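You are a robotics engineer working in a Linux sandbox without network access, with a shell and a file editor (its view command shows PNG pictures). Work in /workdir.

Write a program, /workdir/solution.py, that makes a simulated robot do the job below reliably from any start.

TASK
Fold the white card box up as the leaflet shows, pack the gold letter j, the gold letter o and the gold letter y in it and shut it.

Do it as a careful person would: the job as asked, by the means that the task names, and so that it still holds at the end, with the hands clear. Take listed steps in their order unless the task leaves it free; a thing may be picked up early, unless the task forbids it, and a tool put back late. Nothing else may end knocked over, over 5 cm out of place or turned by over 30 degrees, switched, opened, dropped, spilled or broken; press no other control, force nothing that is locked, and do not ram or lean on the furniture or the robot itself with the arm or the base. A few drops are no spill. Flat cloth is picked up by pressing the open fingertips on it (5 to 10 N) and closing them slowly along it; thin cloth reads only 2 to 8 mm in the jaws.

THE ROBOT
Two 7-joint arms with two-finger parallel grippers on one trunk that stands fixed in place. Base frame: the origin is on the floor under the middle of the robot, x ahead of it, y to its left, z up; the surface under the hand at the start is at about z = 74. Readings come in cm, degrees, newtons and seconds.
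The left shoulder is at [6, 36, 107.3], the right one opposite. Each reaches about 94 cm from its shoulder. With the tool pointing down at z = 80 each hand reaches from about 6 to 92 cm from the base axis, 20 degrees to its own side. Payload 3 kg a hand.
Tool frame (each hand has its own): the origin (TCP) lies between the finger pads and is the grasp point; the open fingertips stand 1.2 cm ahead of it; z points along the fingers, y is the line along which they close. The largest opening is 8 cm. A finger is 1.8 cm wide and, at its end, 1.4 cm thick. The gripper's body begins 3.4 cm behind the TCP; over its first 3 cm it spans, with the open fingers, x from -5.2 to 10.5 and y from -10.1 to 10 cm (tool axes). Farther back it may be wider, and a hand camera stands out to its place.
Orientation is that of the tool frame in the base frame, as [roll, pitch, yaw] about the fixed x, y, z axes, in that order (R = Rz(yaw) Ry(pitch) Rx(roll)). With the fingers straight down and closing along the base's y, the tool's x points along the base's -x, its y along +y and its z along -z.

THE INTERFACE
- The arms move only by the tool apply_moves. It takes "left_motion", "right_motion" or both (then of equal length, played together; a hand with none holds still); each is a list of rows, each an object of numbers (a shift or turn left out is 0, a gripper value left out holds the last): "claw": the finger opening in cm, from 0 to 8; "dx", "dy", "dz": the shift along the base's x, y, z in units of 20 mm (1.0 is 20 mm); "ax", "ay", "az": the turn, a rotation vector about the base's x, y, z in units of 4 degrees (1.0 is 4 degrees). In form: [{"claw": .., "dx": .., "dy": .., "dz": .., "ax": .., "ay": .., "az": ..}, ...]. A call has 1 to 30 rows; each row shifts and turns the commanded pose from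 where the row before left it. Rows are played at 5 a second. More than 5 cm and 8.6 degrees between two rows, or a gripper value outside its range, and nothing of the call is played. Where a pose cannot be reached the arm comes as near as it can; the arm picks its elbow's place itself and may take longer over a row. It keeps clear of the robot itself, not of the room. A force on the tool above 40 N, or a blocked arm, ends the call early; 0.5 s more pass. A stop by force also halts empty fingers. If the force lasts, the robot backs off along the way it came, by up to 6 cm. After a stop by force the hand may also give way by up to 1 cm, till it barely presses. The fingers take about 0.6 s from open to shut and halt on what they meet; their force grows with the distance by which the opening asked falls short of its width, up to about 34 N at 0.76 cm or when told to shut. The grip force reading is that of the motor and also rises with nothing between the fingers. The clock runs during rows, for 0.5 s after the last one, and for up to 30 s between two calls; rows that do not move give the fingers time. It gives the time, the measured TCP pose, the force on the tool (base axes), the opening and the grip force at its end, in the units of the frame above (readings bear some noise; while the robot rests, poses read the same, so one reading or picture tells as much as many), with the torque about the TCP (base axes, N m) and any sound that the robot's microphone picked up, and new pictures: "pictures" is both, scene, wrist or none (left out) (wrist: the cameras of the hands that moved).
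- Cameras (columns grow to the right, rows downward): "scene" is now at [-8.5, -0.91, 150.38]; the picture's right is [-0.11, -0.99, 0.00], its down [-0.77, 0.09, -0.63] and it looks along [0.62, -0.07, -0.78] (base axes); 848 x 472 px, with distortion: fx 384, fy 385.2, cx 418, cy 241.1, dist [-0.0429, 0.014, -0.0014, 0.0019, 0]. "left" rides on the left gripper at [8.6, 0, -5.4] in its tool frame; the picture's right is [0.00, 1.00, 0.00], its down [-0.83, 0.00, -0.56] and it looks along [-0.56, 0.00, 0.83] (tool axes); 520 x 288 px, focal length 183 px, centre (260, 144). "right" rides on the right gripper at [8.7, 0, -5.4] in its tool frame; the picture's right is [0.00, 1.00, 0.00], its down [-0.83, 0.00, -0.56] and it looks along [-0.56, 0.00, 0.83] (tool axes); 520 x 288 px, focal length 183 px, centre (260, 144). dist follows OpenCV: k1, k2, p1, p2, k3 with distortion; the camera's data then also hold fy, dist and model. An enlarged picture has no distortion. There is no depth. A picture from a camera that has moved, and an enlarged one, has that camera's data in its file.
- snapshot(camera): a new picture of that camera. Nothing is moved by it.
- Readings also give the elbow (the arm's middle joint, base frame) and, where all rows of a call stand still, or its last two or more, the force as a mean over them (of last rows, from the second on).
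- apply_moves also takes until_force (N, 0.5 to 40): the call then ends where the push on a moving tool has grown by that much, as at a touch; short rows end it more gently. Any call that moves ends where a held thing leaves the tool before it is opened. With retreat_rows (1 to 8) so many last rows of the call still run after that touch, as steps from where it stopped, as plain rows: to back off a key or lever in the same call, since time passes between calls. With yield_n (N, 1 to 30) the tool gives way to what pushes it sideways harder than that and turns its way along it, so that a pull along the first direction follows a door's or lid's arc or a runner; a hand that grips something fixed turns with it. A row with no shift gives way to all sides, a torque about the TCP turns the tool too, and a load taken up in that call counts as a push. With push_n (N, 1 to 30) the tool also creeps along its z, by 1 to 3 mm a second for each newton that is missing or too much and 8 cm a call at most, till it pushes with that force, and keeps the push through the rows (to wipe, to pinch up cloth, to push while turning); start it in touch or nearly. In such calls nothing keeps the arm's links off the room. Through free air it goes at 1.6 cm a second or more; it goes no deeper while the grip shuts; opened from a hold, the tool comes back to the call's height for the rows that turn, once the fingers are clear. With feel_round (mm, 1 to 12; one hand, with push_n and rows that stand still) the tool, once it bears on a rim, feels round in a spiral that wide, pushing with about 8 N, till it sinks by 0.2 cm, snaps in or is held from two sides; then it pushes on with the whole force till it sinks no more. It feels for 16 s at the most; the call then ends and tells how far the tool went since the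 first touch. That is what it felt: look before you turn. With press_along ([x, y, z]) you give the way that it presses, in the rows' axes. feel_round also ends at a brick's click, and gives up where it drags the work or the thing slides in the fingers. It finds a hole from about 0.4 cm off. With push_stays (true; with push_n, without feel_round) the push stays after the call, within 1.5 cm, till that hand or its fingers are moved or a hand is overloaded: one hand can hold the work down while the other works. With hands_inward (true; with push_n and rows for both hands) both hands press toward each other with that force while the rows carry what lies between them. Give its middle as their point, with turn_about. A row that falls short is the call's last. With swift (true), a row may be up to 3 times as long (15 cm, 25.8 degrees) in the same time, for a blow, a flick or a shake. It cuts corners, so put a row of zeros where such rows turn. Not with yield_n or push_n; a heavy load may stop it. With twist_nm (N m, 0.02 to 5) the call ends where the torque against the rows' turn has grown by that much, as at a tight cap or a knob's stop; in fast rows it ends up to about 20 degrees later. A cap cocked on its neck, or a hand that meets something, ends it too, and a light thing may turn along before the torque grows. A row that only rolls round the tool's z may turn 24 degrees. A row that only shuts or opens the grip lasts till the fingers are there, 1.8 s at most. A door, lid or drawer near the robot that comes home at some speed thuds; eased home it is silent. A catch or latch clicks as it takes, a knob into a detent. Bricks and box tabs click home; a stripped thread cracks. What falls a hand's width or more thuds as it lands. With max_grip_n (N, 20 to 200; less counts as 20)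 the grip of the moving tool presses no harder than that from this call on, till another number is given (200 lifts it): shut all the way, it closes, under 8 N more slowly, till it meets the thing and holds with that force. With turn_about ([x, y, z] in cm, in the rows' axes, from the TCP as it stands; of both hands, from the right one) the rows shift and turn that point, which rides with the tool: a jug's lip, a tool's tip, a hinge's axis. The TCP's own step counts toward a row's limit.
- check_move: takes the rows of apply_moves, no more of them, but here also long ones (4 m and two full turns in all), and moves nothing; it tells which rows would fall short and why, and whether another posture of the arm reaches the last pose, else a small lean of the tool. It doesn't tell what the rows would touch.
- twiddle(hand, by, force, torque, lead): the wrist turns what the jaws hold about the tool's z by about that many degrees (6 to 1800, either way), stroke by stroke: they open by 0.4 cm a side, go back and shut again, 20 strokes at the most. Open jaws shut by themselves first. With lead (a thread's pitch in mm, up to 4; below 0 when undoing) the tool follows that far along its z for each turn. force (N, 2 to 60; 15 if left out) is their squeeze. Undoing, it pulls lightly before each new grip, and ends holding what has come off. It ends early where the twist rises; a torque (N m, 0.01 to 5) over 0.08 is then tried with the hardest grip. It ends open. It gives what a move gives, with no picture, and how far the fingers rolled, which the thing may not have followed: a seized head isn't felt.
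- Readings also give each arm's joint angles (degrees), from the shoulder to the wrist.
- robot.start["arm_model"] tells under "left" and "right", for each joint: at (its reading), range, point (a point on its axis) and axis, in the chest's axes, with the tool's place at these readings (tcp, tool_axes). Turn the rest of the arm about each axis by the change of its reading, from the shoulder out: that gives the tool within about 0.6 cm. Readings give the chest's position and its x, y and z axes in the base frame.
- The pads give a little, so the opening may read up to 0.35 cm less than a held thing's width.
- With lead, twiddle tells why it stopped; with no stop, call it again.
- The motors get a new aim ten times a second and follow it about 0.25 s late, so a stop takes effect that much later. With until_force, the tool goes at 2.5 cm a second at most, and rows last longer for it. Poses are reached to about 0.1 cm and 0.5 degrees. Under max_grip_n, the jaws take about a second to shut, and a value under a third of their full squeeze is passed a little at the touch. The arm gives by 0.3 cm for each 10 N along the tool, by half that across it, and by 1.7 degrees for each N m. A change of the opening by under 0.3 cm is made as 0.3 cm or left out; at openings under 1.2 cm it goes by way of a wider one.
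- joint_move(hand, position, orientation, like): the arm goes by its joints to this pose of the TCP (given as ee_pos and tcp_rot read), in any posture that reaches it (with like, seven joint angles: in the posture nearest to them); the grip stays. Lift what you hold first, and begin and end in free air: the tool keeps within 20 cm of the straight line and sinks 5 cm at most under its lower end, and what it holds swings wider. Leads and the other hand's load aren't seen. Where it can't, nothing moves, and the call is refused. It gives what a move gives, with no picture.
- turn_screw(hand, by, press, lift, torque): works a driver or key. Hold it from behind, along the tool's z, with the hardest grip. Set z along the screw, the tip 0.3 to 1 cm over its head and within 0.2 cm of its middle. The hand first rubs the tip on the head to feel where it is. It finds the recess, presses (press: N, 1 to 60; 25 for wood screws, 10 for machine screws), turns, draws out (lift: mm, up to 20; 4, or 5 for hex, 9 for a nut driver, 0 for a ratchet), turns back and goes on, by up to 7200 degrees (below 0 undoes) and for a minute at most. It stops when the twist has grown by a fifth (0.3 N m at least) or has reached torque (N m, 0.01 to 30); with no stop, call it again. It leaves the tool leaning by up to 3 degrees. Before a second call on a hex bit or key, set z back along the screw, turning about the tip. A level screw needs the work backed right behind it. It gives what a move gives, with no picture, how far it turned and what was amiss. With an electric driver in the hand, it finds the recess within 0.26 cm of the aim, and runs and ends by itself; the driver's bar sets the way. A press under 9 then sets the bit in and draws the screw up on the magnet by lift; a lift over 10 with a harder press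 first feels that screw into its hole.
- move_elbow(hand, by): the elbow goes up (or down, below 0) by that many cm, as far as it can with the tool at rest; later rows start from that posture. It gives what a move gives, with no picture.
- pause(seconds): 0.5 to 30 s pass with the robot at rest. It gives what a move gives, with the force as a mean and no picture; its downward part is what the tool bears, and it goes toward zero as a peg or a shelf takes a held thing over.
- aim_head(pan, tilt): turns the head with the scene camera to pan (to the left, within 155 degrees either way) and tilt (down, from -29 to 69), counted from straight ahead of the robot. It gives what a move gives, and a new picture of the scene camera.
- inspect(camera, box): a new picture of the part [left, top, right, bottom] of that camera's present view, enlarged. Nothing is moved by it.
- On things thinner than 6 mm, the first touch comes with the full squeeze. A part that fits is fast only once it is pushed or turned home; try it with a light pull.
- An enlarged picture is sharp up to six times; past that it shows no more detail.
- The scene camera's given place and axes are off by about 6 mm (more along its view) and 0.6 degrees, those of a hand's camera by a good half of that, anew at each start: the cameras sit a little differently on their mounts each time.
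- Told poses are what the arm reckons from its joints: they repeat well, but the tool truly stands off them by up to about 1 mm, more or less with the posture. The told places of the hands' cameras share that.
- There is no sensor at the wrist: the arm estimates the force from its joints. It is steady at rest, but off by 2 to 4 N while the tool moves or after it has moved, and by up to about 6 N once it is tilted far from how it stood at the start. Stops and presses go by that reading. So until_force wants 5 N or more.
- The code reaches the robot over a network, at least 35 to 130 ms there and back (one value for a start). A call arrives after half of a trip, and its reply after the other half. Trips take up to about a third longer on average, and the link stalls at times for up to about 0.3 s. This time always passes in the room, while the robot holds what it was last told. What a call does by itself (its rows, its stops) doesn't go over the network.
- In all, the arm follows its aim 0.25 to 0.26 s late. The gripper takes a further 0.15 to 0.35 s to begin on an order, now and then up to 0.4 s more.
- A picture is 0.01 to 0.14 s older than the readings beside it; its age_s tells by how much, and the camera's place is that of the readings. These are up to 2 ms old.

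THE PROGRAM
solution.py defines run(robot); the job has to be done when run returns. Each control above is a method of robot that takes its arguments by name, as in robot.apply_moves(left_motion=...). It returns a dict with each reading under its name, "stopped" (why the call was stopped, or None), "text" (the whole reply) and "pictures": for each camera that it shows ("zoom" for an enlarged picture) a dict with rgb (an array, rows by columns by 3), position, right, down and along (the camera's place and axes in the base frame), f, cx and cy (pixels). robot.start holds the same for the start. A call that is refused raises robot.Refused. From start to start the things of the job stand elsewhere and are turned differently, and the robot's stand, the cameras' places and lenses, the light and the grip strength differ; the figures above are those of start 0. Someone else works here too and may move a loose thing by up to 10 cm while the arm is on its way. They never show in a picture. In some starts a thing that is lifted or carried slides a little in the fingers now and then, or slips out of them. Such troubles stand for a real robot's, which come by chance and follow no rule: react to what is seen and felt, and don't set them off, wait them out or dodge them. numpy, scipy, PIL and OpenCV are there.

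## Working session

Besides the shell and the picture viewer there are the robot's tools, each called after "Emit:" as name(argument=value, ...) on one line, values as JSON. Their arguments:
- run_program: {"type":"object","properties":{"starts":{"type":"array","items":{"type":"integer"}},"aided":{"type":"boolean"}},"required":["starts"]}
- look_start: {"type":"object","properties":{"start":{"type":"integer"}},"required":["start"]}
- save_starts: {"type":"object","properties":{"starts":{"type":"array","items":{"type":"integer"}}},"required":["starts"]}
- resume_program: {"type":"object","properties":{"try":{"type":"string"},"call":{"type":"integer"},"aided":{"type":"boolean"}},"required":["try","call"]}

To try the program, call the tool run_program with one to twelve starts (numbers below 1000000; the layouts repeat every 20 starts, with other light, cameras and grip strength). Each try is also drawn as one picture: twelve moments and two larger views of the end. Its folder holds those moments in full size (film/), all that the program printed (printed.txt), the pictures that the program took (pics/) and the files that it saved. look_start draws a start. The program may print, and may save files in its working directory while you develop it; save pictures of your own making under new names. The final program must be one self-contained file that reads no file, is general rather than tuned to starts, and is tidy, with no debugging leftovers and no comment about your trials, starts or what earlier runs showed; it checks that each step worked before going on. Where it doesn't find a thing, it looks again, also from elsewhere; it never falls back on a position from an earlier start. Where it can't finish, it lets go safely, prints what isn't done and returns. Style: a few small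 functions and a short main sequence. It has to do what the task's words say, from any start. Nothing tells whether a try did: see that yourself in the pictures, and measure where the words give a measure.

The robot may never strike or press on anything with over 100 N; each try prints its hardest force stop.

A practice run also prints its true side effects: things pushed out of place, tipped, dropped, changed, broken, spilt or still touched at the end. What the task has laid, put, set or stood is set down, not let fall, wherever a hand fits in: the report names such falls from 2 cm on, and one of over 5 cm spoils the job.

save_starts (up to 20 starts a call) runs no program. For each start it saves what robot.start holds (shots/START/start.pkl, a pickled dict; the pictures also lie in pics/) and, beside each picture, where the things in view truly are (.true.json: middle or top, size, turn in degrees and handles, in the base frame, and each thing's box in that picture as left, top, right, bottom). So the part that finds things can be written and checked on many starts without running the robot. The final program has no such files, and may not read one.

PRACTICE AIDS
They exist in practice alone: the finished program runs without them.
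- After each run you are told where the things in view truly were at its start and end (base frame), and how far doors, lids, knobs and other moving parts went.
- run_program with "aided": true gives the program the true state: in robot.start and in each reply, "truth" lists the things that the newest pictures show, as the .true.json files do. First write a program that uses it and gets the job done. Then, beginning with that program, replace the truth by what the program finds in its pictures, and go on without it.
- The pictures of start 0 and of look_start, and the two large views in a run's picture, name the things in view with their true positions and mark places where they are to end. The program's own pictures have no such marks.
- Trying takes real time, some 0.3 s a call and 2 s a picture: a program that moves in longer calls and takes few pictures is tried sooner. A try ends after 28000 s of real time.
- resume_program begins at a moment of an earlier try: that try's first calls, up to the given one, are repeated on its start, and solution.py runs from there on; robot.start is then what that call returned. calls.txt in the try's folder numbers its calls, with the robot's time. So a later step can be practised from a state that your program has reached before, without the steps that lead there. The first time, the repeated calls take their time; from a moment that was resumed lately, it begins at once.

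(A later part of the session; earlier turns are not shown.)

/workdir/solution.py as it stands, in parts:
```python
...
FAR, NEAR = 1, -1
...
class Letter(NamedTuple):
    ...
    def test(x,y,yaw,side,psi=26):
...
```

```bash
cd /workdir; cat src/f_fold.py src/g_pack.py src/h_main.py dev/debug.py
```

```text
# ---------------------------------------------------------------- walls

def pin(hand, u, v, rotation):
    """Holds the blank down with the open fingertips."""
    pose = tips_at([u, v, 2 * HALF_CARD], rotation, 8, x=FINGER_HALF)
    hand.go(pose.up(7))
    hand.touch_down(pose, below=0.9)
    hand.press(25)


def peel(hand, hinge, out, length, rotation, start, end):
    """Lifts a panel by friction: a fingertip pushes lightly on its edge and follows its arc."""
    def at(offset):
        return shut_tips_at(hinge + offset, rotation, -out, -Z)

    beside = at((length + 0.7) * out)
    hand.go(beside.up(7), beside.up(2))
    board = max(hand.touch_down(beside) + 0.06, -0.6)
    edge = length * swing(out, Z, start)
    touching = at(edge @ out * out + board * Z)
    hand.go(beside.up(board))
    hand.go(touching.moved(-0.8 * out), step=0.1, until_force=7)
    error = (hand.pose().at - touching.at) @ out * out + (board - edge[2]) * Z
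    hand.go(*[at(error + (length - 0.2) * swing(out, Z, a)) for a in np.linspace(start, end, end // 6 + 1)],
            step=0.6, hold=1)
    hand.go(at((length + 1) * swing(out, Z, end)), at((length + 1) * (out + Z)), step=2)


def pull_closer(bench, distance):
    """Draws the blank toward the robot by its far edge, to make room in front of the leaflet."""
    hand = bench.right
    behind = tips_at([14.7, -3, 0], facing(0, -10), 8, x=FINGER_HALF)
    hand.go(behind.up(7))
    behind = behind.up(hand.touch_down(behind) + 0.04)
    end = behind.moved(-distance * X)
    hand.go(behind, end.moved(-0.7 * X), end, end.up(2), step=0.4)
    bench.slid(-distance * X)


def lift_side(bench, side):
    if side == FAR:
        pin(bench.left, -8, 5.5, facing(-90, 0, 20))
    else:
        bench.right.go(Pose(np.array([-11, -8, 14]), facing(20, 12), 0))
        pin(bench.left, 3.5, 6, facing(-110, 0, 15))
    peel(bench.right, np.array([side * SIDE_U, 3, 0]), side * X, SIDE, facing(15, -6 * side), bench.angle(('side', side)), 60)


def stand_side(bench, side):
    """Folds a lifted side far past upright and holds it there, so that it springs back to upright."""
    def rotation(angle):
        return facing(10, side * (angle / 20 - 7), -8)

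    def under(u, z, angle):
        return shut_tips_at(np.array([side * u, 2, z]), rotation(angle), -side * X, -Z)

    def behind(angle):
        return against(np.array([side * SIDE_U, 2, HALF_CARD]), side * X, Z, angle, 3.8, rotation(angle))

    hand = bench.right
    pin(bench.left, 0, 17, facing(-90, 0, 18))
    hand.go(under(14.6, 10, 0), under(14.6, 1.3, 0))
    hand.go(under(13.4, 1.4, 0), under(12.7, 2.4, 20), under(11.4, 3.6, 40), under(10.1, 4.2, 60),
            *map(behind, (95, 110, 125, 135)), behind(147).up(-0.4), step=0.7, hold=3)
    bench.wait(6)
    hand.go(behind(120), behind(95).up(0.5), under(10.5, 7.5, 50), step=1.5)


def across(hand, lean_u=0):
    """Fingers closing along u, with the wrist leaning away from the other hand."""
    return facing(-90, lean_u, 22) if hand.end == FRONT else facing(90, lean_u, -12)


def hold_side(hand, side):
    """Pinches a side wall near this hand's end of the box and presses it on the board."""
    pose = Pose(np.array([side * SIDE_U, hand.end * 4.5, 4.2]), across(hand), 4)
    outside = pose.moved(0.8 * side * X)
    hand.go(outside.up(6), outside)
    hand.pinch(pose, 'the side wall')
    hand.press(18)


def release_side(hand, side):
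    pose = hand.pose().opened(4)
    hand.go(pose, pose.moved(0.8 * side * X), hold=1)
    hand.rise(10)


def fold_ear(bench, side, end):
    folder, holder = bench.hands[::end]

    def behind(angle):
        return against(np.array([side * SIDE_U, end * EAR_V, 3.7]), end * Y, -side * X, angle, 3.9,
                       across(folder, -8 * side))

    hold_side(holder, side)
    folder.go(behind(-18).up(5), behind(-18))
    folder.go(*map(behind, np.linspace(-5, 150, 10)), step=1, hold=4)
    bench.wait(4)
    folder.go(*map(behind, (110, 80, 60)), behind(60).up(5), step=2)
    release_side(holder, side)


def lift_inner_wall(bench):
    hold_side(bench.right, FAR)
    peel(bench.left, np.array([1.5, 13.8, 0]), Y, 5.45, facing(-15, 0, -4), bench.angle('front', 'rim', 'inner'), 84)
    release_side(bench.right, FAR)


def raise_front_wall(bench):
    """Pushes the inner wall upright, pinches it and carries the front wall up by it."""
    def at(v, z):
        return Pose(np.array([0, v, z]), facing(), 4)

    def carried(angle):
        return at(WALL_V, 4.3).moved(WALL * swing(Y, Z, angle)).opened(0)

    hand = bench.left
    hold_side(bench.right, FAR)
    hand.go(at(17.6, 9))
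    hand.go(at(17.6, 3.4), at(16.6, 3.4), at(14.8, 5), at(12.4, 5), at(12.4, 4.3), carried(0).opened(1.5), step=1)
    hand.pinch(carried(0), 'the inner wall')
    hand.go(*map(carried, np.linspace(10, 88, 8)), step=0.7, hold=12)
    hand.go(*map(carried, (75, 60, 52)), carried(52).opened(3), step=1, hold=1)
    hand.rise(14)
    release_side(bench.right, FAR)


def lock_front_wall(bench):
    """Rolls the inner wall over with the open fingers, then squeezes it till its tabs click home."""
    def at(v, z, lean, gap):
        return tips_at([-4.2, v, z], facing(0, 0, lean), gap, y=gap / 2)

    hand = bench.left
    hold_side(bench.right, FAR)
    hand.go(at(19, 12, 28, 4.8))
    hand.go(at(19, 4.6, 28, 4.8), at(14, 3.7, 38, 4.8), at(11, 3.4, 40, 4.8), at(8.45, 3.6, 40, 4.8), step=1, hold=3)
    hand.go(at(8.45, 3.2, 30, 4.5), at(8.45, 3, 20, 4.2), at(8.45, 2.8, 10, 3.8), at(8.45, 2.4, 5, 3.2), step=1, hold=3)
    hand.go(at(8.45, 1.3, 4, 3.2), at(8.4, 1.3, 4, 2.2), step=1, hold=3)
    for squeeze in (at(8.35, 1.3, 4, 1.6), at(8.35, 1.4, -3, 1), at(8.45, 1.5, -10, 1.1)):
        hand.go(squeeze.opened(0), step=1, hold=3)
    hand.go(squeeze.opened(2.5), at(8.3, 3, 0, 0.9).opened(2.5), hold=1)
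    hand.rise(10)
    release_side(bench.right, FAR)


# ---------------------------------------------------------------- lid

def hold_front(hand):
    pose = Pose(np.array([-4.2, 7.85, 4.2]), facing(0, -12), 3)
    hand.go(pose.up(6), pose)
    hand.pinch(pose, 'the front wall', least=0.5)
    return pose.opened(0)


def release_front(hand):
    hand.go(hand.pose().opened(3), hold=2)
    hand.rise(10)


def press_front(hand):
    """Presses on the front wall's top from outside, leaving room for the lid."""
    pose = tips_at([0, 7.8, 5.7], facing(-90, 0, 48), 8, x=FINGER_HALF)
    hand.go(pose.up(4))
    hand.touch_down(pose, above=0.8, below=1)
    hand.press(15)


def lid_axes(bench):
    """The middle of the lid's hinge, the direction along the lid, and that of its inner face."""
    hinge = BACK_HINGE + WALL * swing(-Y, Z, bench.angle('back'))
    slope = bench.angle('back', 'lid')
    return hinge, swing(-Y, Z, slope), swing(Z, Y, slope)


def on_flap(hinge, slope, claw=0):
    """Fingers on both faces of the flap, when it rises at this slope from its hinge."""
    return Pose(hinge + 5 * X + 2.9 * swing(-Y, Z, slope), facing(0, 0, slope - 90), claw)


def carrying_lid(angle, slope):
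    """The flap's pinch with the back wall and the lid raised in line to an angle."""
    return on_flap(BACK_HINGE + (WALL + LID - min(angle / 120, 0.25)) * swing(-Y, Z, angle), slope)


def pinch_flap(hand, hinge, slope):
    pose = on_flap(hinge, slope, 7)
    hand.go(pose.back(6).up(6), pose.back(6))
    hand.go(pose, step=1.5)
    hand.pinch(pose, 'the flap')


def release_flap(hand, pose):
    hand.go(pose, pose.opened(7), step=2, hold=1)
    hand.go(pose.opened(7).back(7))


def take_flap(bench):
    """Pinches the flap; where it lies too low for that, the left hand tilts the box to offer it."""
    hinge, along, _ = lid_axes(bench)
    hinge, slope = hinge + LID * along, bench.angle('back', 'lid', 'flap')
    held = hold_front(bench.left)
    if slope < 20:
        pivot, tilt = 8.3 * Y, turn(X, -12)
        hinge = pivot + tilt.apply(hinge - pivot)
        bench.left.go(held.turned(turn(X, -6), pivot), held.turned(tilt, pivot), step=0.7)
        pinch_flap(bench.right, hinge, 32)
        bench.move({bench.left: [held], bench.right: [carrying_lid(20, 36)]}, step=0.4)
    else:
        pinch_flap(bench.right, hinge, max(slope + 5, 32))
    bench.left.press(18)


def raise_lid(bench):
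    def carried(angle):
        return carrying_lid(angle, min(angle + 12, 90))

    take_flap(bench)
    bench.right.go(*map(carried, np.linspace(30, 98, 13)), step=2, hold=12)
    bench.right.go(*map(carried, np.linspace(98, 58, 6)), step=2)
    release_flap(bench.right, carried(58))
    release_front(bench.left)


def fold_wing(bench, side):
    """Takes a wing of the raised lid between the fingers and turns it about its hinge."""
    hinge, along, inward = lid_axes(bench)

    def on_wing(angle, claw=0):
        out = swing(side * X, inward, angle)
        x, z = swing(-out, along, 26), -swing(along, out, 26)
        return Pose(hinge + side * LID_U * X + 11.5 * along + 2.8 * out,
                    Rotation.from_matrix(np.c_[x, np.cross(z, x), z]), claw)

    hand = bench.right
    hold_front(bench.left)
    bench.left.press(18)
    around = on_wing(35, 8).moved(-1.3 * swing(inward, -side * X, 35))
    hand.go(on_wing(80, 8).moved(7 * along).up(3), around.moved(7 * along))
    hand.go(around, on_wing(35, 5), step=1.5)
    hand.pinch(on_wing(35), 'the wing')
    hand.go(*map(on_wing, np.linspace(45, 103, 7)), step=1, hold=8)
    hand.go(on_wing(90), on_wing(75), on_wing(70, 4), step=2, hold=1)
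    hand.go(on_wing(80, 4).moved(7 * along).up(3), step=2)
    release_front(bench.left)


def fold_flap(bench):
    take_flap(bench)
    bench.right.go(*[carrying_lid(*pair) for pair in ((28, 52), (15, 70), (12, 90), (12, 110), (12, 127))],
                   step=1, hold=15)
    release_flap(bench.right, carrying_lid(12, 85))
    release_front(bench.left)


def crease_wing(bench, side):
    """One finger holds the lid on the board while the other sweeps the wing down onto it."""
    def at(inset, slope, gap, lean):
        spot = BACK_HINGE + side * (LID_U - inset) * X + 16 * swing(-Y, Z, slope) + HALF_CARD * Z
        return tips_at(spot, facing(90, -side * lean, slope / 3), gap, y=side * (gap / 2 + FINGER_THICK))

    hand = bench.right
    hold_front(bench.left)
    bench.left.press(18)
    slopes = np.linspace(bench.angle('back', 'lid') + 8, 0, 5)
    hand.go(at(5, slopes[0], 8, 6).up(8), *[at(5, slope, 8, 6).up(0.8) for slope in slopes], step=2)
    depth = hand.touch_down(at(6.2, 0, 8, 6)) - 0.55
    for stage in (((7, 12), (6, 17), (5, 20)), ((4, 20), (3, 20), (2.4, 20))):
        hand.go(*[at(6.2, 0, *pair).up(depth) for pair in stage], step=0.25, hold=2)
    bench.wait(5)
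    hand.go(at(6.2, 0, 2.4, 20).up(0.6), at(6.2, 0, 5, 20).up(0.6), at(5, 0, 8, 10).up(0.6), step=1, hold=1)
    hand.rise(12)
    release_front(bench.left)


def raise_folded_lid(bench):
    def carried(angle):
        return carrying_lid(angle, min(angle + 64, 140))

    hinge, along, _ = lid_axes(bench)
    press_front(bench.left)
    pinch_flap(bench.right, hinge + LID * along, bench.angle('back', 'lid', 'flap') + 4)
    bench.right.go(*map(carried, np.linspace(bench.angle('back', 'lid') + 8, 92, 12)), step=2, hold=20)
    bench.right.go(carried(75), carried(65), step=2)
    release_flap(bench.right, carried(55))


def behind_lid(opening):
    """Open fingertips on the lid's back, near its hinge, when it stands open by this angle."""
    spot = LID_HINGE + 3.5 * swing(Y, Z, opening) + HALF_CARD * swing(Z, -Y, opening)
    return tips_at(spot, facing(90, 0, -45), 8, x=-FINGER_HALF if opening > 45 else FINGER_HALF)


def swing_lid_over(hand):
    """Reaches under the raised lid, pushes it upright and then tips it over the box."""
    def at(point):
        return tips_at(point, facing(90, 0, -45), 8, x=-FINGER_HALF)

    hand.go(at([0, -38, 20]), at([0, -36, 10]), at([0, -26, 7]))
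    hand.go(*[at(-WALL_V * Y + 17.6 * swing(-Y, Z, angle)) for angle in np.linspace(26, 90, 9)], step=1.5)
    hand.go(at([0, -8.3, 7.3]), step=1, hold=10)
    hand.go(*map(behind_lid, (90, 75, 60, 50, 42, 33)), step=0.4, hold=2)


def shut_lid(bench):
    """The right hand lowers the lid while the left one steers the flap in; then it is pressed home."""
    left, right = bench.hands

    def on_flap_face(opening, angle, radius=3.6):
        along = swing(Y, Z, opening)
        return against(LID_HINGE + LID * along, along, swing(-Z, Y, opening), angle, radius, across(left)).opened(8)

    def above(v, z, lean=22):
        return tips_at([0, v, z], facing(-90, 0, lean), 8, x=FINGER_HALF)

    press_front(left)
    swing_lid_over(right)
    left.go(above(8.3, 6.3, 48), above(13, 7, 48), above(13, 14, 30))
    right.go(behind_lid(24), step=0.3)
    left.go(*[on_flap_face(24, angle) for angle in (40, 60, 75, 90, 100, 108)], step=0.8, hold=1)
    bench.move({left: [on_flap_face(18, 108), on_flap_face(13, 104, 2.5)],
                right: [behind_lid(18), behind_lid(13)]}, step=0.4, hold=1)
    left.go(above(10, 7), above(10, 11), above(5.5, 11))
    left.go(above(5.5, 5.2), step=0.3, until_force=15)
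    right.rise(13)


# ---------------------------------------------------------------- letters

class Letter(NamedTuple):
    """Centre lines of the strokes; grasps as (x, y, closing direction, width); (u, v, yaw) in the box."""
    strokes: list
    grasps: list
    slot: tuple


STROKE, LETTER_HEIGHT = 1.43, 1.6
LETTERS = {
    'j': Letter([[(1.52, 2.63), (1.52, -1.1), (1.28, -1.85), (0.73, -2.45), (0, -2.63), (-0.72, -2.45),
                  (-1.22, -1.95), (-1.53, -1.17)]],
                [(1.52, 0.9, 0, STROKE), (0.5, 0.04, 70, 7.0)], (-2.0, 3.5, -90)),
    'o': Letter([[(1.71 * np.cos(a), 2.63 * np.sin(a)) for a in np.linspace(0, 2 * np.pi, 25)]],
                [(0, 0, 0, 4.85), (0, 0, 90, 6.7)], (-1.4, -3.7, 90)),
    'y': Letter([[(0, -2.63), (0, 0)], [(-1.72, 2.6), (0, 0), (1.72, 2.6)]],
                [(0, -1.7, 0, STROKE), (0.86, 0, 72, 6.95), (-0.86, 0, 108, 6.95)], (4.5, -0.3, 0)),
}
PLAN_CELL = 0.13
PLAN_U, PLAN_V = np.arange(-30, 36, PLAN_CELL), np.arange(-12, 50, PLAN_CELL)
HAND_OUTLINE = np.array([(x, y, 0) for x in (-2.5, 2.5) for y in (-10.2, -5, 5, 10.2)]
                        + [(-5.2, -3, 0), (-5.2, 3, 0), (10.8, -1.4, 0), (10.8, 1.4, 0)])


def gold_map(bench, view):
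    """Where, in plan, the picture is gold both at a letter's foot and at its top."""
    gold = True
    for height in (0, LETTER_HEIGHT):
        _, green, blue = view.plan(bench.shape, PLAN_U, PLAN_V, height) / bench.white[:, None, None]
        gold = gold & (blue < 0.42 * green)
    return gold


def white_map(bench, view):
    """Where, in plan, white things stand: the box, the leaflet and the like."""
    red, green, _ = view.plan(bench.shape, PLAN_U, PLAN_V, 0) / bench.white[:, None, None]
    tint = cv2.blur(np.nan_to_num(np.log(red / green), nan=1.0), (5, 5))
    return cv2.morphologyEx(np.uint8((tint > -0.05) & (tint < 0.11)), cv2.MORPH_OPEN, np.ones((13, 13))) > 0


def clearance(occupied):
    """A function that gives the least distance of points from the occupied cells; below 0 within them."""
    outside, inside = (cv2.distanceTransform(np.uint8(mask), cv2.DIST_L2, 3) for mask in (~occupied, occupied))
    distance = (np.minimum(outside, 100) - inside) * PLAN_CELL
    return lambda points: map_coordinates(distance, ((points[:, :2] - [PLAN_U[0], PLAN_V[0]]) / PLAN_CELL).T,
                                          order=1, mode='nearest').min()


def find_letter(gold, name):
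    """The (u, v, yaw) at which the letter's shape covers gold and little gold lies round it, or None."""
    radius = int(3.9 / PLAN_CELL)
    disc = cv2.getStructuringElement(cv2.MORPH_ELLIPSE, (2 * radius + 1,) * 2)
    rows, columns = np.nonzero(cv2.erode(np.uint8(gold), np.ones((5, 5))))
    if not len(rows):
        return None
    area = np.pad(np.float32(gold), 2 * radius)[rows.min():rows.max() + 4 * radius, columns.min():columns.max() + 4 * radius]
    results = []
    for yaw in range(0, 360, 3):
        shape = np.zeros_like(disc)
        for stroke in LETTERS[name].strokes:
            line = np.array(stroke) @ turn(Z, yaw).as_matrix()[1::-1, :2].T / PLAN_CELL + radius
            cv2.polylines(shape, [np.int32(16 * line)], False, 1, round(STROKE / PLAN_CELL), shift=4)
        pattern = np.float32(1.6 * shape - 0.6 * disc) / shape.sum()
        _, score, _, (column, row) = cv2.minMaxLoc(cv2.matchTemplate(area, np.float32(pattern), cv2.TM_CCORR))
        results.append((score, PLAN_U[0] + (rows.min() + row - radius) * PLAN_CELL,
                        PLAN_V[0] + (columns.min() + column - radius) * PLAN_CELL, yaw))
    score, *spot = max(results)
    return spot if score > 0.6 else None


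def grasp_pose(spot, grasp, flip, height):
    """The hand on a letter that lies at spot, with its fingertips at this height and a little open."""
    u, v, yaw = spot
    x, y, direction, width = grasp
    return tips_at(np.array([u, v, height]) + turn(Z, yaw).apply([x, y, 0]),
                   facing(yaw + direction + 90 + flip), min(width + 1.6, 8))


def hand_yaw(pose):
    """The left hand's yaw, counted within the range through which its wrist can roll."""
    x, y, _ = pose.facing.apply(-X)
    return (np.degrees(np.arctan2(y, x)) + 305) % 360 - 305


def choose_grasp(name, spot, gold, white):
    """The (grasp, flip) that leaves the most room round the fingers and the hand; narrow ones first."""
    from_gold, from_white = clearance(gold), clearance(white)

    def merit(choice):
        pose = grasp_pose(spot, *choice, 0)
        fingers = [(x, s * (pose.claw / 2 + y), 0) for x in (-FINGER_HALF, FINGER_HALF)
                   for y in (0, FINGER_THICK) for s in (-1, 1)]
        return (min(from_white(pose.at + pose.facing.apply(HAND_OUTLINE)), 3)
                + 10 * min(from_gold(pose.at + pose.facing.apply(fingers)), 0.3)
                - 0.2 * choice[0][3] - 0.2 * max(abs(hand_yaw(pose) + 120) - 120, 0) - 0.002 * abs(hand_yaw(pose) + 90))

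    return max(((grasp, flip) for grasp in LETTERS[name].grasps for flip in (0, 180)), key=merit)


def halfway(point, start, end):
    """An upright pose at a point, through which the left wrist rolls the right way from start to end."""
    return Pose(np.array(point, float), facing((hand_yaw(start) + hand_yaw(end)) / 2))


def spot_letter(bench, name, *way):
    """Takes a picture with the left hand at the end of a way; returns the letter's spot in it and the view."""
    bench.left.go(*way, hold=2, pictures='wrist')
    view, = bench.views()
    return find_letter(gold_map(bench, view), name), view


def seek_letter(bench, name):
    """Looks down on the box and the board beside it, from several places if need be."""
    for u, v in ((4, 13), (-10, 20), (8, 24), (0, 0)):
        overview = Pose(np.array([u, v, 26]), facing(-90, 0, -33), 8)
        spot, view = spot_letter(bench, name, halfway([u / 2, v, 22], bench.left.pose(), overview), overview)
        if spot:
            return spot, view
    raise Trouble(f'the letter {name} is nowhere to be seen')


def pick_letter(bench, name, spot, view):
    """Grips a letter after a second look from close by; returns the pose, the letter's spot and its width."""
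    hand = bench.left
    grasp, flip = choose_grasp(name, spot, gold_map(bench, view), white_map(bench, view))
    hover = grasp_pose(spot, grasp, flip, 9).opened(8)
    seen, _ = spot_letter(bench, name, halfway([0, 20, 18], hand.pose(), hover),
                          hover._replace(at=np.array([min(hover.at[0], 3), hover.at[1], 14])), hover)
    if not seen or np.hypot(seen[0] - spot[0], seen[1] - spot[1]) > 1.5:
        raise Trouble('it is not where it was')
    pose = min((grasp_pose(seen, grasp, flip, 0.7) for flip in (0, 180)),
               key=lambda pose: abs(hand_yaw(pose) - hand_yaw(hover)))
    hand.go(pose.up(1.8), hold=1)
    hand.go(pose, step=0.5, until_force=8)
    if hand.pose().at[2] > pose.at[2] + 0.4:
        raise Trouble('the hand met something on its way down')
    hand.pinch(pose, 'it', least=grasp[3] - 0.9, max_grip_n=20)
    return pose.opened(0), seen, grasp[3]


def lay_letter(hand, name, held, spot, width):
    """Carries a letter low over the board, lifts it over the front wall and lays it in its place."""
    u, v, yaw = LETTERS[name].slot
    moved = held.moved([u - spot[0], v - spot[1], 0.55])
    options = [moved.turned(turn(Z, yaw + flip - spot[2]), np.array([u, v, 0])) for flip in (0, 180)]
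    place = options[0] if -215 < hand_yaw(options[0]) < 10 else options[1]
    low = held.up(2.3)
    gate = low._replace(at=np.array([0, 16, low.at[2]]))
    hand.go(low, low.moved(min(3 - low.at[0], 0) * X), gate, gate.up(4.5),
            halfway([0, 11, gate.at[2] + 4.5], held, place), place.up(6.3), step=2)
    if hand.reading('finger_gap') < width - 0.9:
        raise Trouble('it slipped out of the fingers')
    hand.go(place.up(2))
    hand.go(place, step=0.5, until_force=8)
    hand.go(hand.pose().opened(min(width + 0.8, 8)), hold=2, max_grip_n=200)
    hand.rise(11)


def pack(bench, name):
    """Puts a letter in the box, and tries again until the camera sees it lie there."""
    for tries in range(TRIES + 2):
        spot, view = seek_letter(bench, name)
        if abs(spot[0]) < SIDE_U and abs(spot[1]) < WALL_V:
            return
        try:
            lay_letter(bench.left, name, *pick_letter(bench, name, spot, view))
        except Trouble as trouble:
            print(f'While packing the letter {name}: {trouble}')
            bench.left.back_off()
    raise Trouble(f'could not pack the letter {name}')


# ---------------------------------------------------------------- the job

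OPEN_LID = {'back': 34, 'lid': 5}


def fold(bench, action, angles, slack, *args, also=()):
    """Repeats an action until the cameras see its hinges at these angles, short by slack at most."""
    what = action.__name__.replace('_', ' ')
    for _ in range(TRIES):
        try:
            action(bench, *args)
        except Trouble as trouble:
            print(f'While trying to {what}: {trouble}')
            bench.let_go()
        bench.look(*also, angles)
        if bench.angle(*angles) >= sum(angles.values()) - slack:
            return
    raise Trouble(f'could not {what}')


def fold_walls(bench):
    if bench.shape['x'] > 51:
        pull_closer(bench, min(bench.shape['x'] - 50, 5))
        bench.look()
    for side in (FAR, NEAR):
        fold(bench, lift_side, {('side', side): 28}, 9, side)
    for side in (NEAR, FAR):
        fold(bench, stand_side, {('side', side): 85}, 7, side)
    for side in (NEAR, FAR):
        for end in (FRONT, BACK):
            fold(bench, fold_ear, {('ear', side, end): 88}, 9, side, end)
    fold(bench, lift_inner_wall, {'front': 0, 'rim': 28, 'inner': 5}, 12)
    fold(bench, raise_front_wall, {'front': 45, 'rim': 32, 'inner': 3}, 30)
    fold(bench, lock_front_wall, {'front': 90, 'rim': 80, 'inner': 100}, 40)


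def fold_lid(bench):
    fold(bench, raise_lid, OPEN_LID, 14)
    for side in (FAR, NEAR):
        fold(bench, fold_wing, {('wing', side): 54}, 15, side, also=[OPEN_LID])
    bench.right.get_ready()
    fold(bench, fold_flap, {'flap': 63}, 18, also=[OPEN_LID])
    for side in (FAR, NEAR):
        fold(bench, crease_wing, {('wing', side): 87}, 8, side, also=[OPEN_LID])


def shut(bench):
    fold(bench, raise_folded_lid, OPEN_LID, 14)
    fold(bench, shut_lid, {'back': 88, 'lid': 94}, 7)


def run(robot):
    bench = Bench(robot)
    try:
        bench.survey()
        fold_walls(bench)
        fold_lid(bench)
        for name in LETTERS:
            pack(bench, name)
        shut(bench)
    except Trouble as trouble:
        print(f'Not finished: {trouble}')
        bench.let_go()


# ================= dev only
import pickle, time, os, sys, inspect as _inspect
NAMES = {'front wall': 'front', 'wall top': 'rim', 'inner wall': 'inner', 'back wall': 'back', 'lid': 'lid', 'lid flap': 'flap'}
for _w, _s in (('left', 1), ('right', -1)):
    NAMES.update({f'{_w} side': ('side', _s), f'{_w} lid wing': ('wing', _s), f'{_w} front ear': ('ear', _s, 1), f'{_w} back ear': ('ear', _s, -1)})
TRUE, THINGS, LOG = {}, {}, dict(n=0, calls=0, fmax={}, notes=[])
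def short(k): return k if isinstance(k, str) else k[0][0] + ('F' if k[1] > 0 else 'N') + ('' if len(k) < 3 else 'f' if k[2] > 0 else 'b')
def note_truth(reply):
    for t in reply.get('truth') or []:
        THINGS[t['name']] = t
        if t['name'] == 'white card box': TRUE.update(x=t['centre'][0], y=t['centre'][1], z=75.2, yaw=t['yaw'] % 360 - 180)
        elif t['name'][15:] in NAMES and t['name'].startswith('white card box'): TRUE[NAMES[t['name'][15:]]] = t['now']
class Spy:
    def __init__(s, robot): s.robot = robot; s.start = robot.start; s.Refused = robot.Refused; note_truth(s.start)
    def __getattr__(s, k):
        f = getattr(s.robot, k)
        def call(**kw):
            r = f(**kw); LOG['calls'] += 1; note_truth(r)
            fr = [x for x in _inspect.stack(0) if x.function not in ('call', 'move', 'go', '_move', 'touch_down', 'press', 'pinch', 'rise', 'wait')]
            tag = f'{fr[0].function}:{fr[0].lineno}'
            if k == 'apply_moves':
                for h in ('left', 'right'):
                    F = np.linalg.norm(r[h + '_contact_force'])
                    if h + '_motion' in kw and 'push_n' not in kw and F > LOG['fmax'].get(h, (12,))[0]: LOG['fmax'][h] = (round(F), tag)
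                for l in r['text'].split('\n'):
                    if 'out of reach' in l: LOG['notes'].append(tag + ' ' + l[:5] + ' ' + l[l.find('can:') + 4:][:110])
                    if l.startswith('heard'): LOG['notes'].append(tag + ' ' + l)
                if r['stopped'] and 'as was asked' not in r['stopped']: LOG['notes'].append(tag + ' ' + r['stopped'][:62])
                with open('trace.txt', 'a') as o:
                    print(LOG['calls'], tag, *[f"{h[0]} {np.round(r[h+'_ee_pos'],2)} F{np.round(r[h+'_contact_force']).astype(int)} g{r[h+'_finger_gap']} q{np.round(r[h+'_joint angles']).astype(int)}" for h in ('left', 'right') if h + '_motion' in kw], file=o)
            return r
        return call
_init, _look, _survey, _fit = Arms.__init__, Bench.look, Bench.survey, fit
def _i(s, robot): _init(s, Spy(robot))
Arms.__init__ = _i
def report(s, tag, prior, folds, views):
    LOG['n'] += 1; hinges = [k for f in folds for k in f]
    pickle.dump(dict(tag=tag, prior=prior, hinges=hinges, folds=folds, views=[(v.camera, v.picture) for v in views], true=dict(TRUE), shape=dict(s.shape)), open('look%02d.pkl' % LOG['n'], 'wb'))
    line = f"{LOG['calls']} t{s.reply['clock']:.0f} {tag}"
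    if TRUE:
        d = turn(Z, -prior['yaw']).apply([TRUE['x'] - prior['x'], TRUE['y'] - prior['y'], 0])
        line += ' ' + ' '.join(f'{short(k)}={TRUE.get(k, 0):.0f}' for k in hinges) + f" mv {d[0]:.1f},{d[1]:.1f},{TRUE['yaw'] - prior['yaw']:.0f} err " + ' '.join('%.2f' % (s.shape[k] - TRUE[k]) for k in ('x', 'y')) + ' %.1f' % (s.shape['yaw'] - TRUE['yaw'])
        if not CHEAT: line += ' ' + ' '.join(f'{short(k)}:{s.shape.get(k, 0):.0f}/{TRUE[k]:.0f}' for k in PANELS if k in TRUE and abs(s.shape.get(k, 0) - TRUE[k]) > 5)
    else: line += ' ' + ' '.join(f'{short(k)}~{s.shape.get(k, 0):.0f}' for k in hinges) + ' @%.1f,%.1f,%.1f' % tuple(s.shape[k] for k in ('x', 'y', 'yaw'))
    print(line, *[f'{h[0]}F{f}@{t}' for h, (f, t) in LOG['fmax'].items()], *LOG['notes'], flush=True); LOG['fmax'].clear(); LOG['notes'].clear()
    if CHEAT and TRUE:
        s.shape.update({k: v for k, v in TRUE.items() if k in PANELS})
        if max(abs(s.shape[k] - TRUE[k]) for k in 'xy') > .15 or abs(s.shape['yaw'] - TRUE['yaw']) > .9: s.shape.update({k: TRUE[k] for k in ('x', 'y', 'yaw')})
def _l(s, *hinges):
    prior = dict(s.shape); tag = ([x.frame.f_locals['action'].__name__ for x in _inspect.stack(0) if 'action' in x.frame.f_locals] + ['look'])[0]
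    r = _look(s, *hinges); report(s, tag, prior, hinges, s.views()); return r
Bench.look = _l
def _f(views, shape, *a, **k):
    if len(views) > 3: LOG['cal'] = (views, dict(shape))
    return _fit(views, shape, *a, **k)
fit = _f
def _s(s):
    r = _survey(s); report(s, 'survey z%.2f n%s' % (s.shape['z'], r), LOG['cal'][1], [], LOG['cal'][0]); return r
Bench.survey = _s

_spot = spot_letter
def spot_letter(bench, name, *way):
    spot, view = _spot(bench, name, *way); LOG['n'] += 1
    pickle.dump(dict(name=name, view=(view.camera, view.picture), shape=dict(bench.shape), white=bench.white, things=dict(THINGS)), open('letter%02d.pkl' % LOG['n'], 'wb'))
    t = THINGS.get('gold letter ' + name); o, R = bench.frame()
    tr = '' if not t else 'true %.1f,%.1f,%.1f,%.0f t%d' % (*R.inv().apply(np.array(t['centre']) - o), (t['yaw'] - bench.shape['yaw']) % 360, t['tilt'])
    print(LOG['calls'], name, spot and '%.1f,%.1f,%d' % tuple(spot), tr, 'yaw%.0f' % hand_yaw(bench.left.pose()), *[f'{h[0]}F{f}@{t}' for h, (f, t) in LOG['fmax'].items()], *LOG['notes'], flush=True); LOG['fmax'].clear(); LOG['notes'].clear()
    return spot, view
```

```bash
cd /workdir; cat dev/fake.py dev/fake2.py dev/kin.py dev/lay.py; python3 dev/lay.py; nproc; free -g; ls runs | tail -5; ls shots
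```

```text
import sys,io,contextlib,json,importlib.util,traceback
sys.path.insert(0,'/workdir/dev')
from coll import *
def truth(i):
    T={}
    for c in ('scene','left','right'):
        for t in json.load(open(f'/workdir/shots/{i}/pics/000_{c}.true.json'))['things']: T[t['name']]=t
    return T
class Fake:
    class Refused(Exception): pass
    def __init__(s,i):
        s.S=pickle.load(open(f'/workdir/shots/{i}/start.pkl','rb')); s.T=truth(i); s.n=0; s.log=[]
        s.q={h:np.array(s.S[h+'_joint angles']) for h in READY}; s.g={h:8 for h in READY}
        s.pose={h:(np.array(s.S[h+'_ee_pos']),Rot.from_euler('xyz',s.S[h+'_tcp_rot'],degrees=True)) for h in READY}
        b=s.T['white card box']; F=rv(Z,b['yaw']-180); c=np.array([*b['centre'][:2],75.2])+F.apply([26.4,-2.6,0]); yaw=b['yaw']-180
        if 'box leaflet' in s.T: c=np.array([*s.T['box leaflet']['centre'][:2],75.2]); yaw=s.T['box leaflet']['yaw']+90
        s.leaf=(c,rv(Z,yaw)); s.start=dict(s.reply(),pictures=dict(s.S['pictures'],zoom=None))
    def reply(s,stopped=None):
        r=dict(stopped=stopped,text='',clock=s.n,truth=list(s.T.values()),pictures=dict(s.S['pictures'],zoom=None))
        for h in READY:
            r.update({h+'_ee_pos':s.pose[h][0].tolist(),h+'_tcp_rot':s.pose[h][1].as_euler('xyz',degrees=True).tolist(),h+'_contact_force':[0,0,0],h+'_finger_gap':s.g[h],h+'_joint angles':s.q[h].tolist(),h+'_elbow':[0,0,0]})
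        return r
    def joint_move(s,hand,position,orientation,like=None):
        s.pose[hand]=(np.array(position,float),Rot.from_euler('xyz',orientation,degrees=True)); s.q[hand]=ik(hand,like if like is not None else s.q[hand],*s.pose[hand])[0]; return s.reply()
    def apply_moves(s,left_motion=None,right_motion=None,until_force=None,**k):
        s.n+=1; rows={h:m for h,m in(('left',left_motion),('right',right_motion)) if m}; N=len(next(iter(rows.values())))
        if until_force: N=max(1,int(N*.48))
        fr=[f for f in traceback.extract_stack() if 'solution' in f.filename and f.name not in('move','run','both','go','fold','fold_walls','fold_lid','shut')]; tag=f'{fr[0].name}' if fr else 'run'
        acc=0
        for i in range(N):
            for h,m in rows.items():
                r=m[i]; d=np.array([r.get(k,0) for k in('dx','dy','dz')])*2; a=np.array([r.get(k,0) for k in('ax','ay','az')])*4
                s.pose[h]=(s.pose[h][0]+d,Rot.from_rotvec(a,degrees=True)*s.pose[h][1]); s.g[h]=r.get('claw',s.g[h]); acc+=np.linalg.norm(d)+np.linalg.norm(a)*.3
            if acc<4 and i<N-1: continue
            acc=0
            for h in rows:
                s.q[h],e=ik(h,s.q[h],*s.pose[h],n=12); q=s.q[h]; rg=np.array(M[h]['range']); lim=np.minimum(q-rg[:,0],rg[:,1]-q); P=fk(h,q)[2]
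                s.log.append(('reach',71.9-np.linalg.norm(P[4]-P[0])-(e*30 if e>.01 else 0),tag+h[0])); s.log.append(('joint',lim.min(),tag+h[0]+str(lim.argmin()+1)))
                S_,na=spheres(h,q,gap=s.g[h]); S_[:,:3]+=0; L=s.leaf[1].inv().apply(S_[:,:3]-s.leaf[0]); L[:,0]+=26.4
                t=np.clip(((L[:,0]-17)*.485+L[:,2]*.874),0,30.3); near=np.c_[17+.485*t,np.clip(L[:,1],-21,21),.874*t]
                s.log.append(('leaf',(np.linalg.norm(L-near,axis=1)*np.where((L[:,0]>near[:,0]+.01)&(L[:,2]<26)&(abs(L[:,1])<21),-1,1)-S_[:,3]).min(),tag+h[0]))
            c,w=clear(s.q['left'],s.q['right'],gl=s.g['left'],gr=s.g['right'],who=True); s.log.append(('arms',c,tag+w))
        return s.reply('as much as was asked' if until_force else None)
    def __getattr__(s,k): return lambda *a,**kw:s.reply()
if __name__=='__main__':
    sp=importlib.util.spec_from_file_location('solution','/workdir/solution.py'); m=importlib.util.module_from_spec(sp); sp.loader.exec_module(m)
    for i in map(int,sys.argv[1:] or (10,3,16,13,12,15,4,0)):
        f=Fake(i)
        with contextlib.redirect_stdout(io.StringIO()): m.run(f)
        out=[]
        for k,th in(('arms',2),('leaf',1.2),('reach',1),('joint',5)):
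            L={}
            for kk,v,t in f.log:
                if kk==k: L[t]=min(v,L.get(t,99))
            L=sorted((v,t) for t,v in L.items()); out.append(k+' '+' '.join(f'{v:.1f}@{t}' for j,(v,t) in enumerate(L[:4]) if j==0 or v<th))
        print(i,' | '.join(out))
# kinematic dry run of the final program: fake2.py [starts]
import sys,glob,io,contextlib,traceback
sys.path.insert(0,'/workdir/dev')
import fake, numpy as np, types
from multiprocessing import Pool
m=types.ModuleType('m'); exec(compile(''.join(open(f).read() for f in sorted(glob.glob('/workdir/src/*.py'))),'solution','exec'),m.__dict__)
def one(i):
    f=fake.Fake(i); b=f.T['white card box']
    def survey(s):
        for h in (s.right,s.left): h.get_ready()
        s.shape=dict(x=b['centre'][0],y=b['centre'][1],z=75.2,yaw=b['yaw']%360-180); s.park(0,-4); s.park(170,4); s.park()
    def look(s,*folds):
        s.park()
        for a in folds: s.shape.update(a)
        if 'flap' in s.shape and folds and ('back' not in folds[-1]): s.shape.update(back=0,lid=2)
    m.Bench.survey=survey; m.Bench.look=look; m.Bench.views=lambda s:[]; m.pack=lambda *a:None
    m.Hand.pinch=lambda s,p,w,**k:s.go(p.opened(0),step=.3)
    def td(s,p,above=.5,below=1.6): s.go(p); return 0
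    m.Hand.touch_down=td
    m.run(f)
    out=[]
    for k,th in(('arms',1.5),('leaf',1.0),('reach',1),('joint',4)):
        L={}
        for kk,v,t in f.log:
            if kk==k: L[t]=min(v,L.get(t,99))
        L=sorted((v,t) for t,v in L.items()); out.append(k+' '+' '.join(f'{v:.1f}@{t}' for j,(v,t) in enumerate(L[:5]) if j==0 or v<th))
    return f"{i} ({b['centre'][0]:.0f},{b['centre'][1]:.0f}) "+' | '.join(out)
if __name__=='__main__':
    with Pool(2) as p:
        for r in p.imap(one,list(map(int,sys.argv[1:] or (0,10,3,16,13,12,15,4)))): print(r,flush=True)
import numpy as np,pickle,sys
sys.path.insert(0,'/workdir/dev')
from lib import *
S=pickle.load(open('/workdir/shots/0/start.pkl','rb')); M=S['arm_model']; C=np.array([0,0,107.32])
def fk(h,q):
    m=M[h]; R=np.eye(3); t=C.copy(); P=[];A=[]
    for i in range(7):
        p=np.array(m['point'][i]); a=np.array(m['axis'][i]); a=a/np.linalg.norm(a)
        P.append(R@p+t); A.append(R@a)
        Ri=Rot.from_rotvec(a*np.radians(q[i]-m['at'][i])).as_matrix()
        t=t+R@(p-Ri@p); R=R@Ri
    return R@np.array(m['tcp'])+t, Rot.from_matrix(R@np.array(m['tool_axes']).T), np.array(P),np.array(A)
def swivel(h,P):
    s,e,w=P[0],P[3],P[4]; n=(w-s)/np.linalg.norm(w-s); up=Z-n*(Z@n); up/=np.linalg.norm(up); side=np.cross(up,n)*(1 if h=='left' else -1)
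    return np.degrees(np.arctan2((e-s)@side,(e-s)@up))
def ik(h,q,p,R,sw=None,n=60):
    q=np.array(q,float)
    for _ in range(n):
        p0,R0,P,A=fk(h,q)
        e=np.r_[(p-p0)/30,(R*R0.inv()).as_rotvec()]; Jm=np.vstack([np.cross(A,p0-P).T/30,A.T])
        if sw is not None:
            s0=swivel(h,P); g=[(swivel(h,fk(h,q+.1*np.eye(7)[i])[2])-s0)/.1 for i in range(7)]
            e=np.r_[e,np.radians(sw-s0)*.5]; Jm=np.vstack([Jm,np.array(g)*.5])
        if np.linalg.norm(e)<1e-4: break
        e*=min(1,.1/np.linalg.norm(e))
        q+=np.degrees(Jm.T@np.linalg.solve(Jm@Jm.T+1e-4*np.eye(len(e)),e))
    return q,np.linalg.norm(e)
if __name__=='__main__':
    for h,q,p in(('left',[-7,67,65,111,-71,60,89],[50,16,98]),('right',[-29,77,67,89,-81,64,60],[50,-30,98])):
        f=fk(h,q); print(h,f[0],f[2][3],swivel(h,f[2]))
        for sw in (None,40,50,60):
            q2,e=ik(h,q,np.array(p,float),DOWN,sw); f=fk(h,q2); print('  ',np.round(q2),round(e,4),f[2][3],round(swivel(h,f[2])))
from fake import *
for i in range(20):
    T=truth(i); b=T['white card box']; O=np.array(b['centre']); F=rv(Z,b['yaw']-180); f=lambda n:F.inv().apply(np.array(T[n]['centre'])-O)[:2] if n in T else None
    s=' '.join(f"{c}({T['gold letter '+c]['centre'][0]:.0f},{T['gold letter '+c]['centre'][1]:.0f}|{f('gold letter '+c)[0]:.0f},{f('gold letter '+c)[1]:.0f})" for c in 'joy' if 'gold letter '+c in T)
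    print(i,O[:2],b['yaw']-180,s,'leaf',f('box leaflet'),'board',f('packing board'))
print(M['right']['range'])
0 [ 56.5 -11.9] -3.0 j(73,12|15,25) o(58,15|0,27) y(49,15|-9,27) leaf None board [10.85 -2.64]
1 [ 53.7 -10.5] -356.0 j(69,22|17,31) o(58,19|6,29) y(48,21|-3,32) leaf [29.63 -1.97] board [14.09 -0.68]
2 [ 56.1 -15.8] -355.0 j(67,11|13,26) o(53,12|-1,28) y(40,12|-14,29) leaf [26.47 -2.62] board [10.71 -2.64]
3 [ 62.8 -24.3] -356.0 j(74,3|14,27) o(82,9|22,32) y(52,8|-8,33) leaf None board None
4 [57.3 -2. ] -1.0 j(69,28|11,31) o(56,27|-1,29) y(66,20|8,23) leaf [26.45 -2.44] board [10.75 -2.51]
5 [ 53.5 -14.7] 0.0 j(72,14|18,28) o(54,12|0,26) y(44,11|-10,26) leaf [26.4 -2.9] board [10.7 -2.8]
6 [ 44.9 -10.7] -4.0 j(62,17|15,29) o(46,19|-1,30) y(37,17|-10,27) leaf [26.54 -2.45] board [10.81 -2.65]
7 [53.1 -7.3] -360.0 j(71,23|18,30) o(61,16|8,24) y(40,18|-14,25) leaf None board [10.8 -2.7]
8 [60.2 -9.3] -358.0 j(78,20|19,29) o(60,17|0,27) y(70,16|11,25) leaf [26.42 -2.72] board [10.71 -2.68]
9 [ 51.1 -10.6] -5.0 j(62,24|7,36) o(49,24|-5,35) y(37,22|-17,32) leaf [25.26  9.64] board [9.79 7.38]
10 [ 68.  -19.8] -354.0 j(83,12|18,31) o(68,4|2,24) y(52,0|-14,21) leaf None board [10.78 -2.64]
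11 [54.5 -9.1] -356.0 j(65,21|13,30) o(52,19|-1,28) y(40,16|-13,26) leaf None board None
12 [ 43.1 -17.3] -360.0 j(62,10|19,27) o(53,9|10,26) y(32,12|-11,30) leaf [26.5 -2.7] board [10.8 -2.7]
13 [ 61.3 -21.1] -3.0 j(78,3|15,25) o(62,2|-1,23) y(50,2|-13,23) leaf None board None
14 [52.7 -5. ] 0.0 j(64,19|11,24) o(48,22|-4,27) y(71,24|19,29) leaf [26.5 -2.8] board [10.8 -2.8]
15 [47.  -5.7] -6.0 j(61,19|11,26) o(50,18|0,23) y(38,22|-12,27) leaf [26.5  -2.44] board [10.83 -2.58]
16 [ 67.6 -10. ] 0.0 j(80,16|12,26) o(71,14|3,24) y(55,11|-13,21) leaf None board [10.8 -2.7]
17 [ 58.6 -14.7] -359.0 j(77,10|18,24) o(64,10|6,25) y(54,10|-4,24) leaf None board [10.75 -2.69]
18 [ 48.3 -16.4] -357.0 j(67,16|21,31) o(59,8|12,24) y(36,4|-11,21) leaf [27.72  1.55] board [12.1   1.67]
19 [ 56.1 -10. ] -357.0 j(68,19|14,28) o(57,19|2,29) y(48,18|-6,28) leaf [26.51 -2.39] board [10.88 -2.57]
[[-164.0, 164.0], [-99.0, 99.0], [-164.0, 164.0], [6.0, 174.0], [-164.0, 164.0], [-33.0, 179.0], [-209.0, 119.0]]
2
               total        used        free      shared  buff/cache   available
Mem:               3           0           3           0           0           3
Swap:              0           0           0
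057_start0
058_start0
059_start0
060_start0
061_start12
0
1
10
11
12
13
14
15
16
17
18
19
2
3
4
5
6
7
8
9
```

View /workdir/start0/pics/000_scene.png

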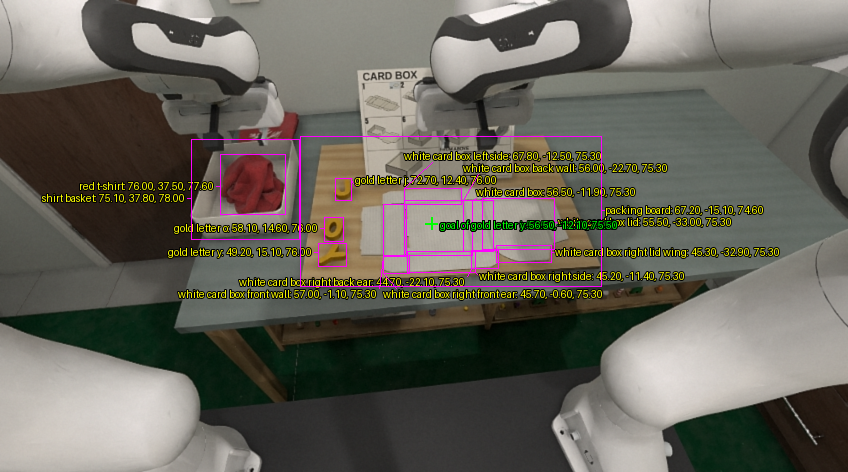

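```bash
cd /workdir; tail -45 solution.py; cat runs/061_start12/printed.txt | head -40
```

```text
    fold(bench, fold_flap, {'flap': 63}, 18, also=[OPEN_LID])
    for side in (FAR, NEAR):
        fold(bench, crease_wing, {('wing', side): 87}, 8, side, also=[OPEN_LID])


def shut(bench):
    fold(bench, raise_folded_lid, OPEN_LID, 14)
    fold(bench, shut_lid, {'back': 88, 'lid': 94}, 7)


def run(robot):
    bench = Bench(robot)
    try:
        bench.survey()
        fold_walls(bench)
        fold_lid(bench)
        for name in LETTERS:
            pack(bench, name)
        shut(bench)
    except Trouble as trouble:
        print(f'Not finished: {trouble}')
        bench.let_go()
def brief(t):
    if 'every row' in t: return 'ok'
    return '|'.join(f"{h[0]}{r}:{w.replace('joint ','j')[:3].strip()}:{d}" for h,r,w,d in re.findall(r'(left|right) hand would fall short:.*?row (\d+)[^(]*\((?:row \d+: )?(?:the arm )?([^;]*);[^\d]*([\d.]+)',t,re.S)) or t[:100]
def run(robot):
    b=Bench(robot)
    for h in b.hands[::-1]: h.get_ready()
    def test(x,y,yaw,side,psi=26):
        b.shape=dict(x=x,y=y,z=75.2,yaw=yaw,back=35,lid=5); o,R=b.frame()
        hinge,along,inward=lid_axes(b)
        def W(angle):
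            out = swing(side * X, inward, angle); x, z = swing(-out, along, psi), -swing(along, out, psi)
            return Pose(hinge + side * LID_U * X + 11.5 * along + 2.8 * out, Rotation.from_matrix(np.c_[x, np.cross(z, x), z]), 4)
        ar=W(35).moved(-1.3 * swing(inward, -side * X, 35))
        park=Pose(np.array([0,-25,25]),facing(90,0,-8),8)
        way=[park,W(80).moved(7*along).up(3),ar.moved(7*along),ar,W(35),W(70),W(103),W(70),W(80).moved(7*along).up(3),park]
        way=[b.right.aim]+[p.turned(R).moved(o) for p in way]
        return brief(robot.check_move(right_motion=[row_between(*p) for p in zip(way,way[1:])])['text'])
    for y in (-17,-11,-5):
        for x in (47,49,51,53):
            print('near',x,y,*[f'{yaw}:{test(x,y,yaw,NEAR)}' for yaw in (-6,0,8)])
    for y in (-24,-18,-10):
        for x in (59,61,63):
            print('far',x,y,*[f'{yaw}:{test(x,y,yaw,FAR)}' for yaw in (0,6)])
near 47 -17 -6:r3:wou:4.1 0:r3:wou:1.3 8:ok
near 49 -17 -6:r3:wou:3.0 0:ok 8:ok
near 51 -17 -6:r3:wou:1.8 0:ok 8:ok
near 53 -17 -6:ok 0:ok 8:ok
near 47 -11 -6:r3:wou:5.4 0:r3:wou:3.5 8:r4:wou:3.4
near 49 -11 -6:r3:wou:4.6 0:r4:j4,:3.5 8:ok
near 51 -11 -6:r3:wou:3.6 0:r3:wou:0.5 8:ok
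near 53 -11 -6:ok 0:ok 8:ok
near 47 -5 -6:r2:wou:1.1 0:r3:wou:4.0 8:ok
near 49 -5 -6:r3:wou:5.0 0:ok 8:ok
near 51 -5 -6:r3:wou:3.7 0:ok 8:ok
near 53 -5 -6:r4:j4,:1.3 0:ok 8:ok
far 59 -24 0:ok 6:ok
far 61 -24 0:ok 6:r3:is:0.9
far 63 -24 0:ok 6:r3:is:2.0
far 59 -18 0:ok 6:ok
far 61 -18 0:ok 6:ok
far 63 -18 0:ok 6:r3:is:1.1
far 59 -10 0:ok 6:ok
far 61 -10 0:ok 6:ok
far 63 -10 0:ok 6:ok
```

```bash
cd /workdir; python3 - <<'E'
s=open('solution.py').read()
i=s.index("    for y in (-17,-11,-5):")
s=s[:i]+'''    for y in (-22,-17,-11,-5,0):
        for x in (41,43,45,48,51,54):
            print('near',x,y,*[f'{yaw}:{test(x,y,yaw,NEAR)}' for yaw in (round((r-x)/.62) for r in (53,55,57))])
    for y in (-26,-20,-10):
        for x in (60,63,66):
            print('far',x,y,*[f'{yaw}:{test(x,y,yaw,FAR)}/{test(x,y,yaw,NEAR)}' for yaw in (round((r-x)/.62) for r in (59,61))])
'''
open('solution.py','w').write(s)
E
```

```text
(no output)
```

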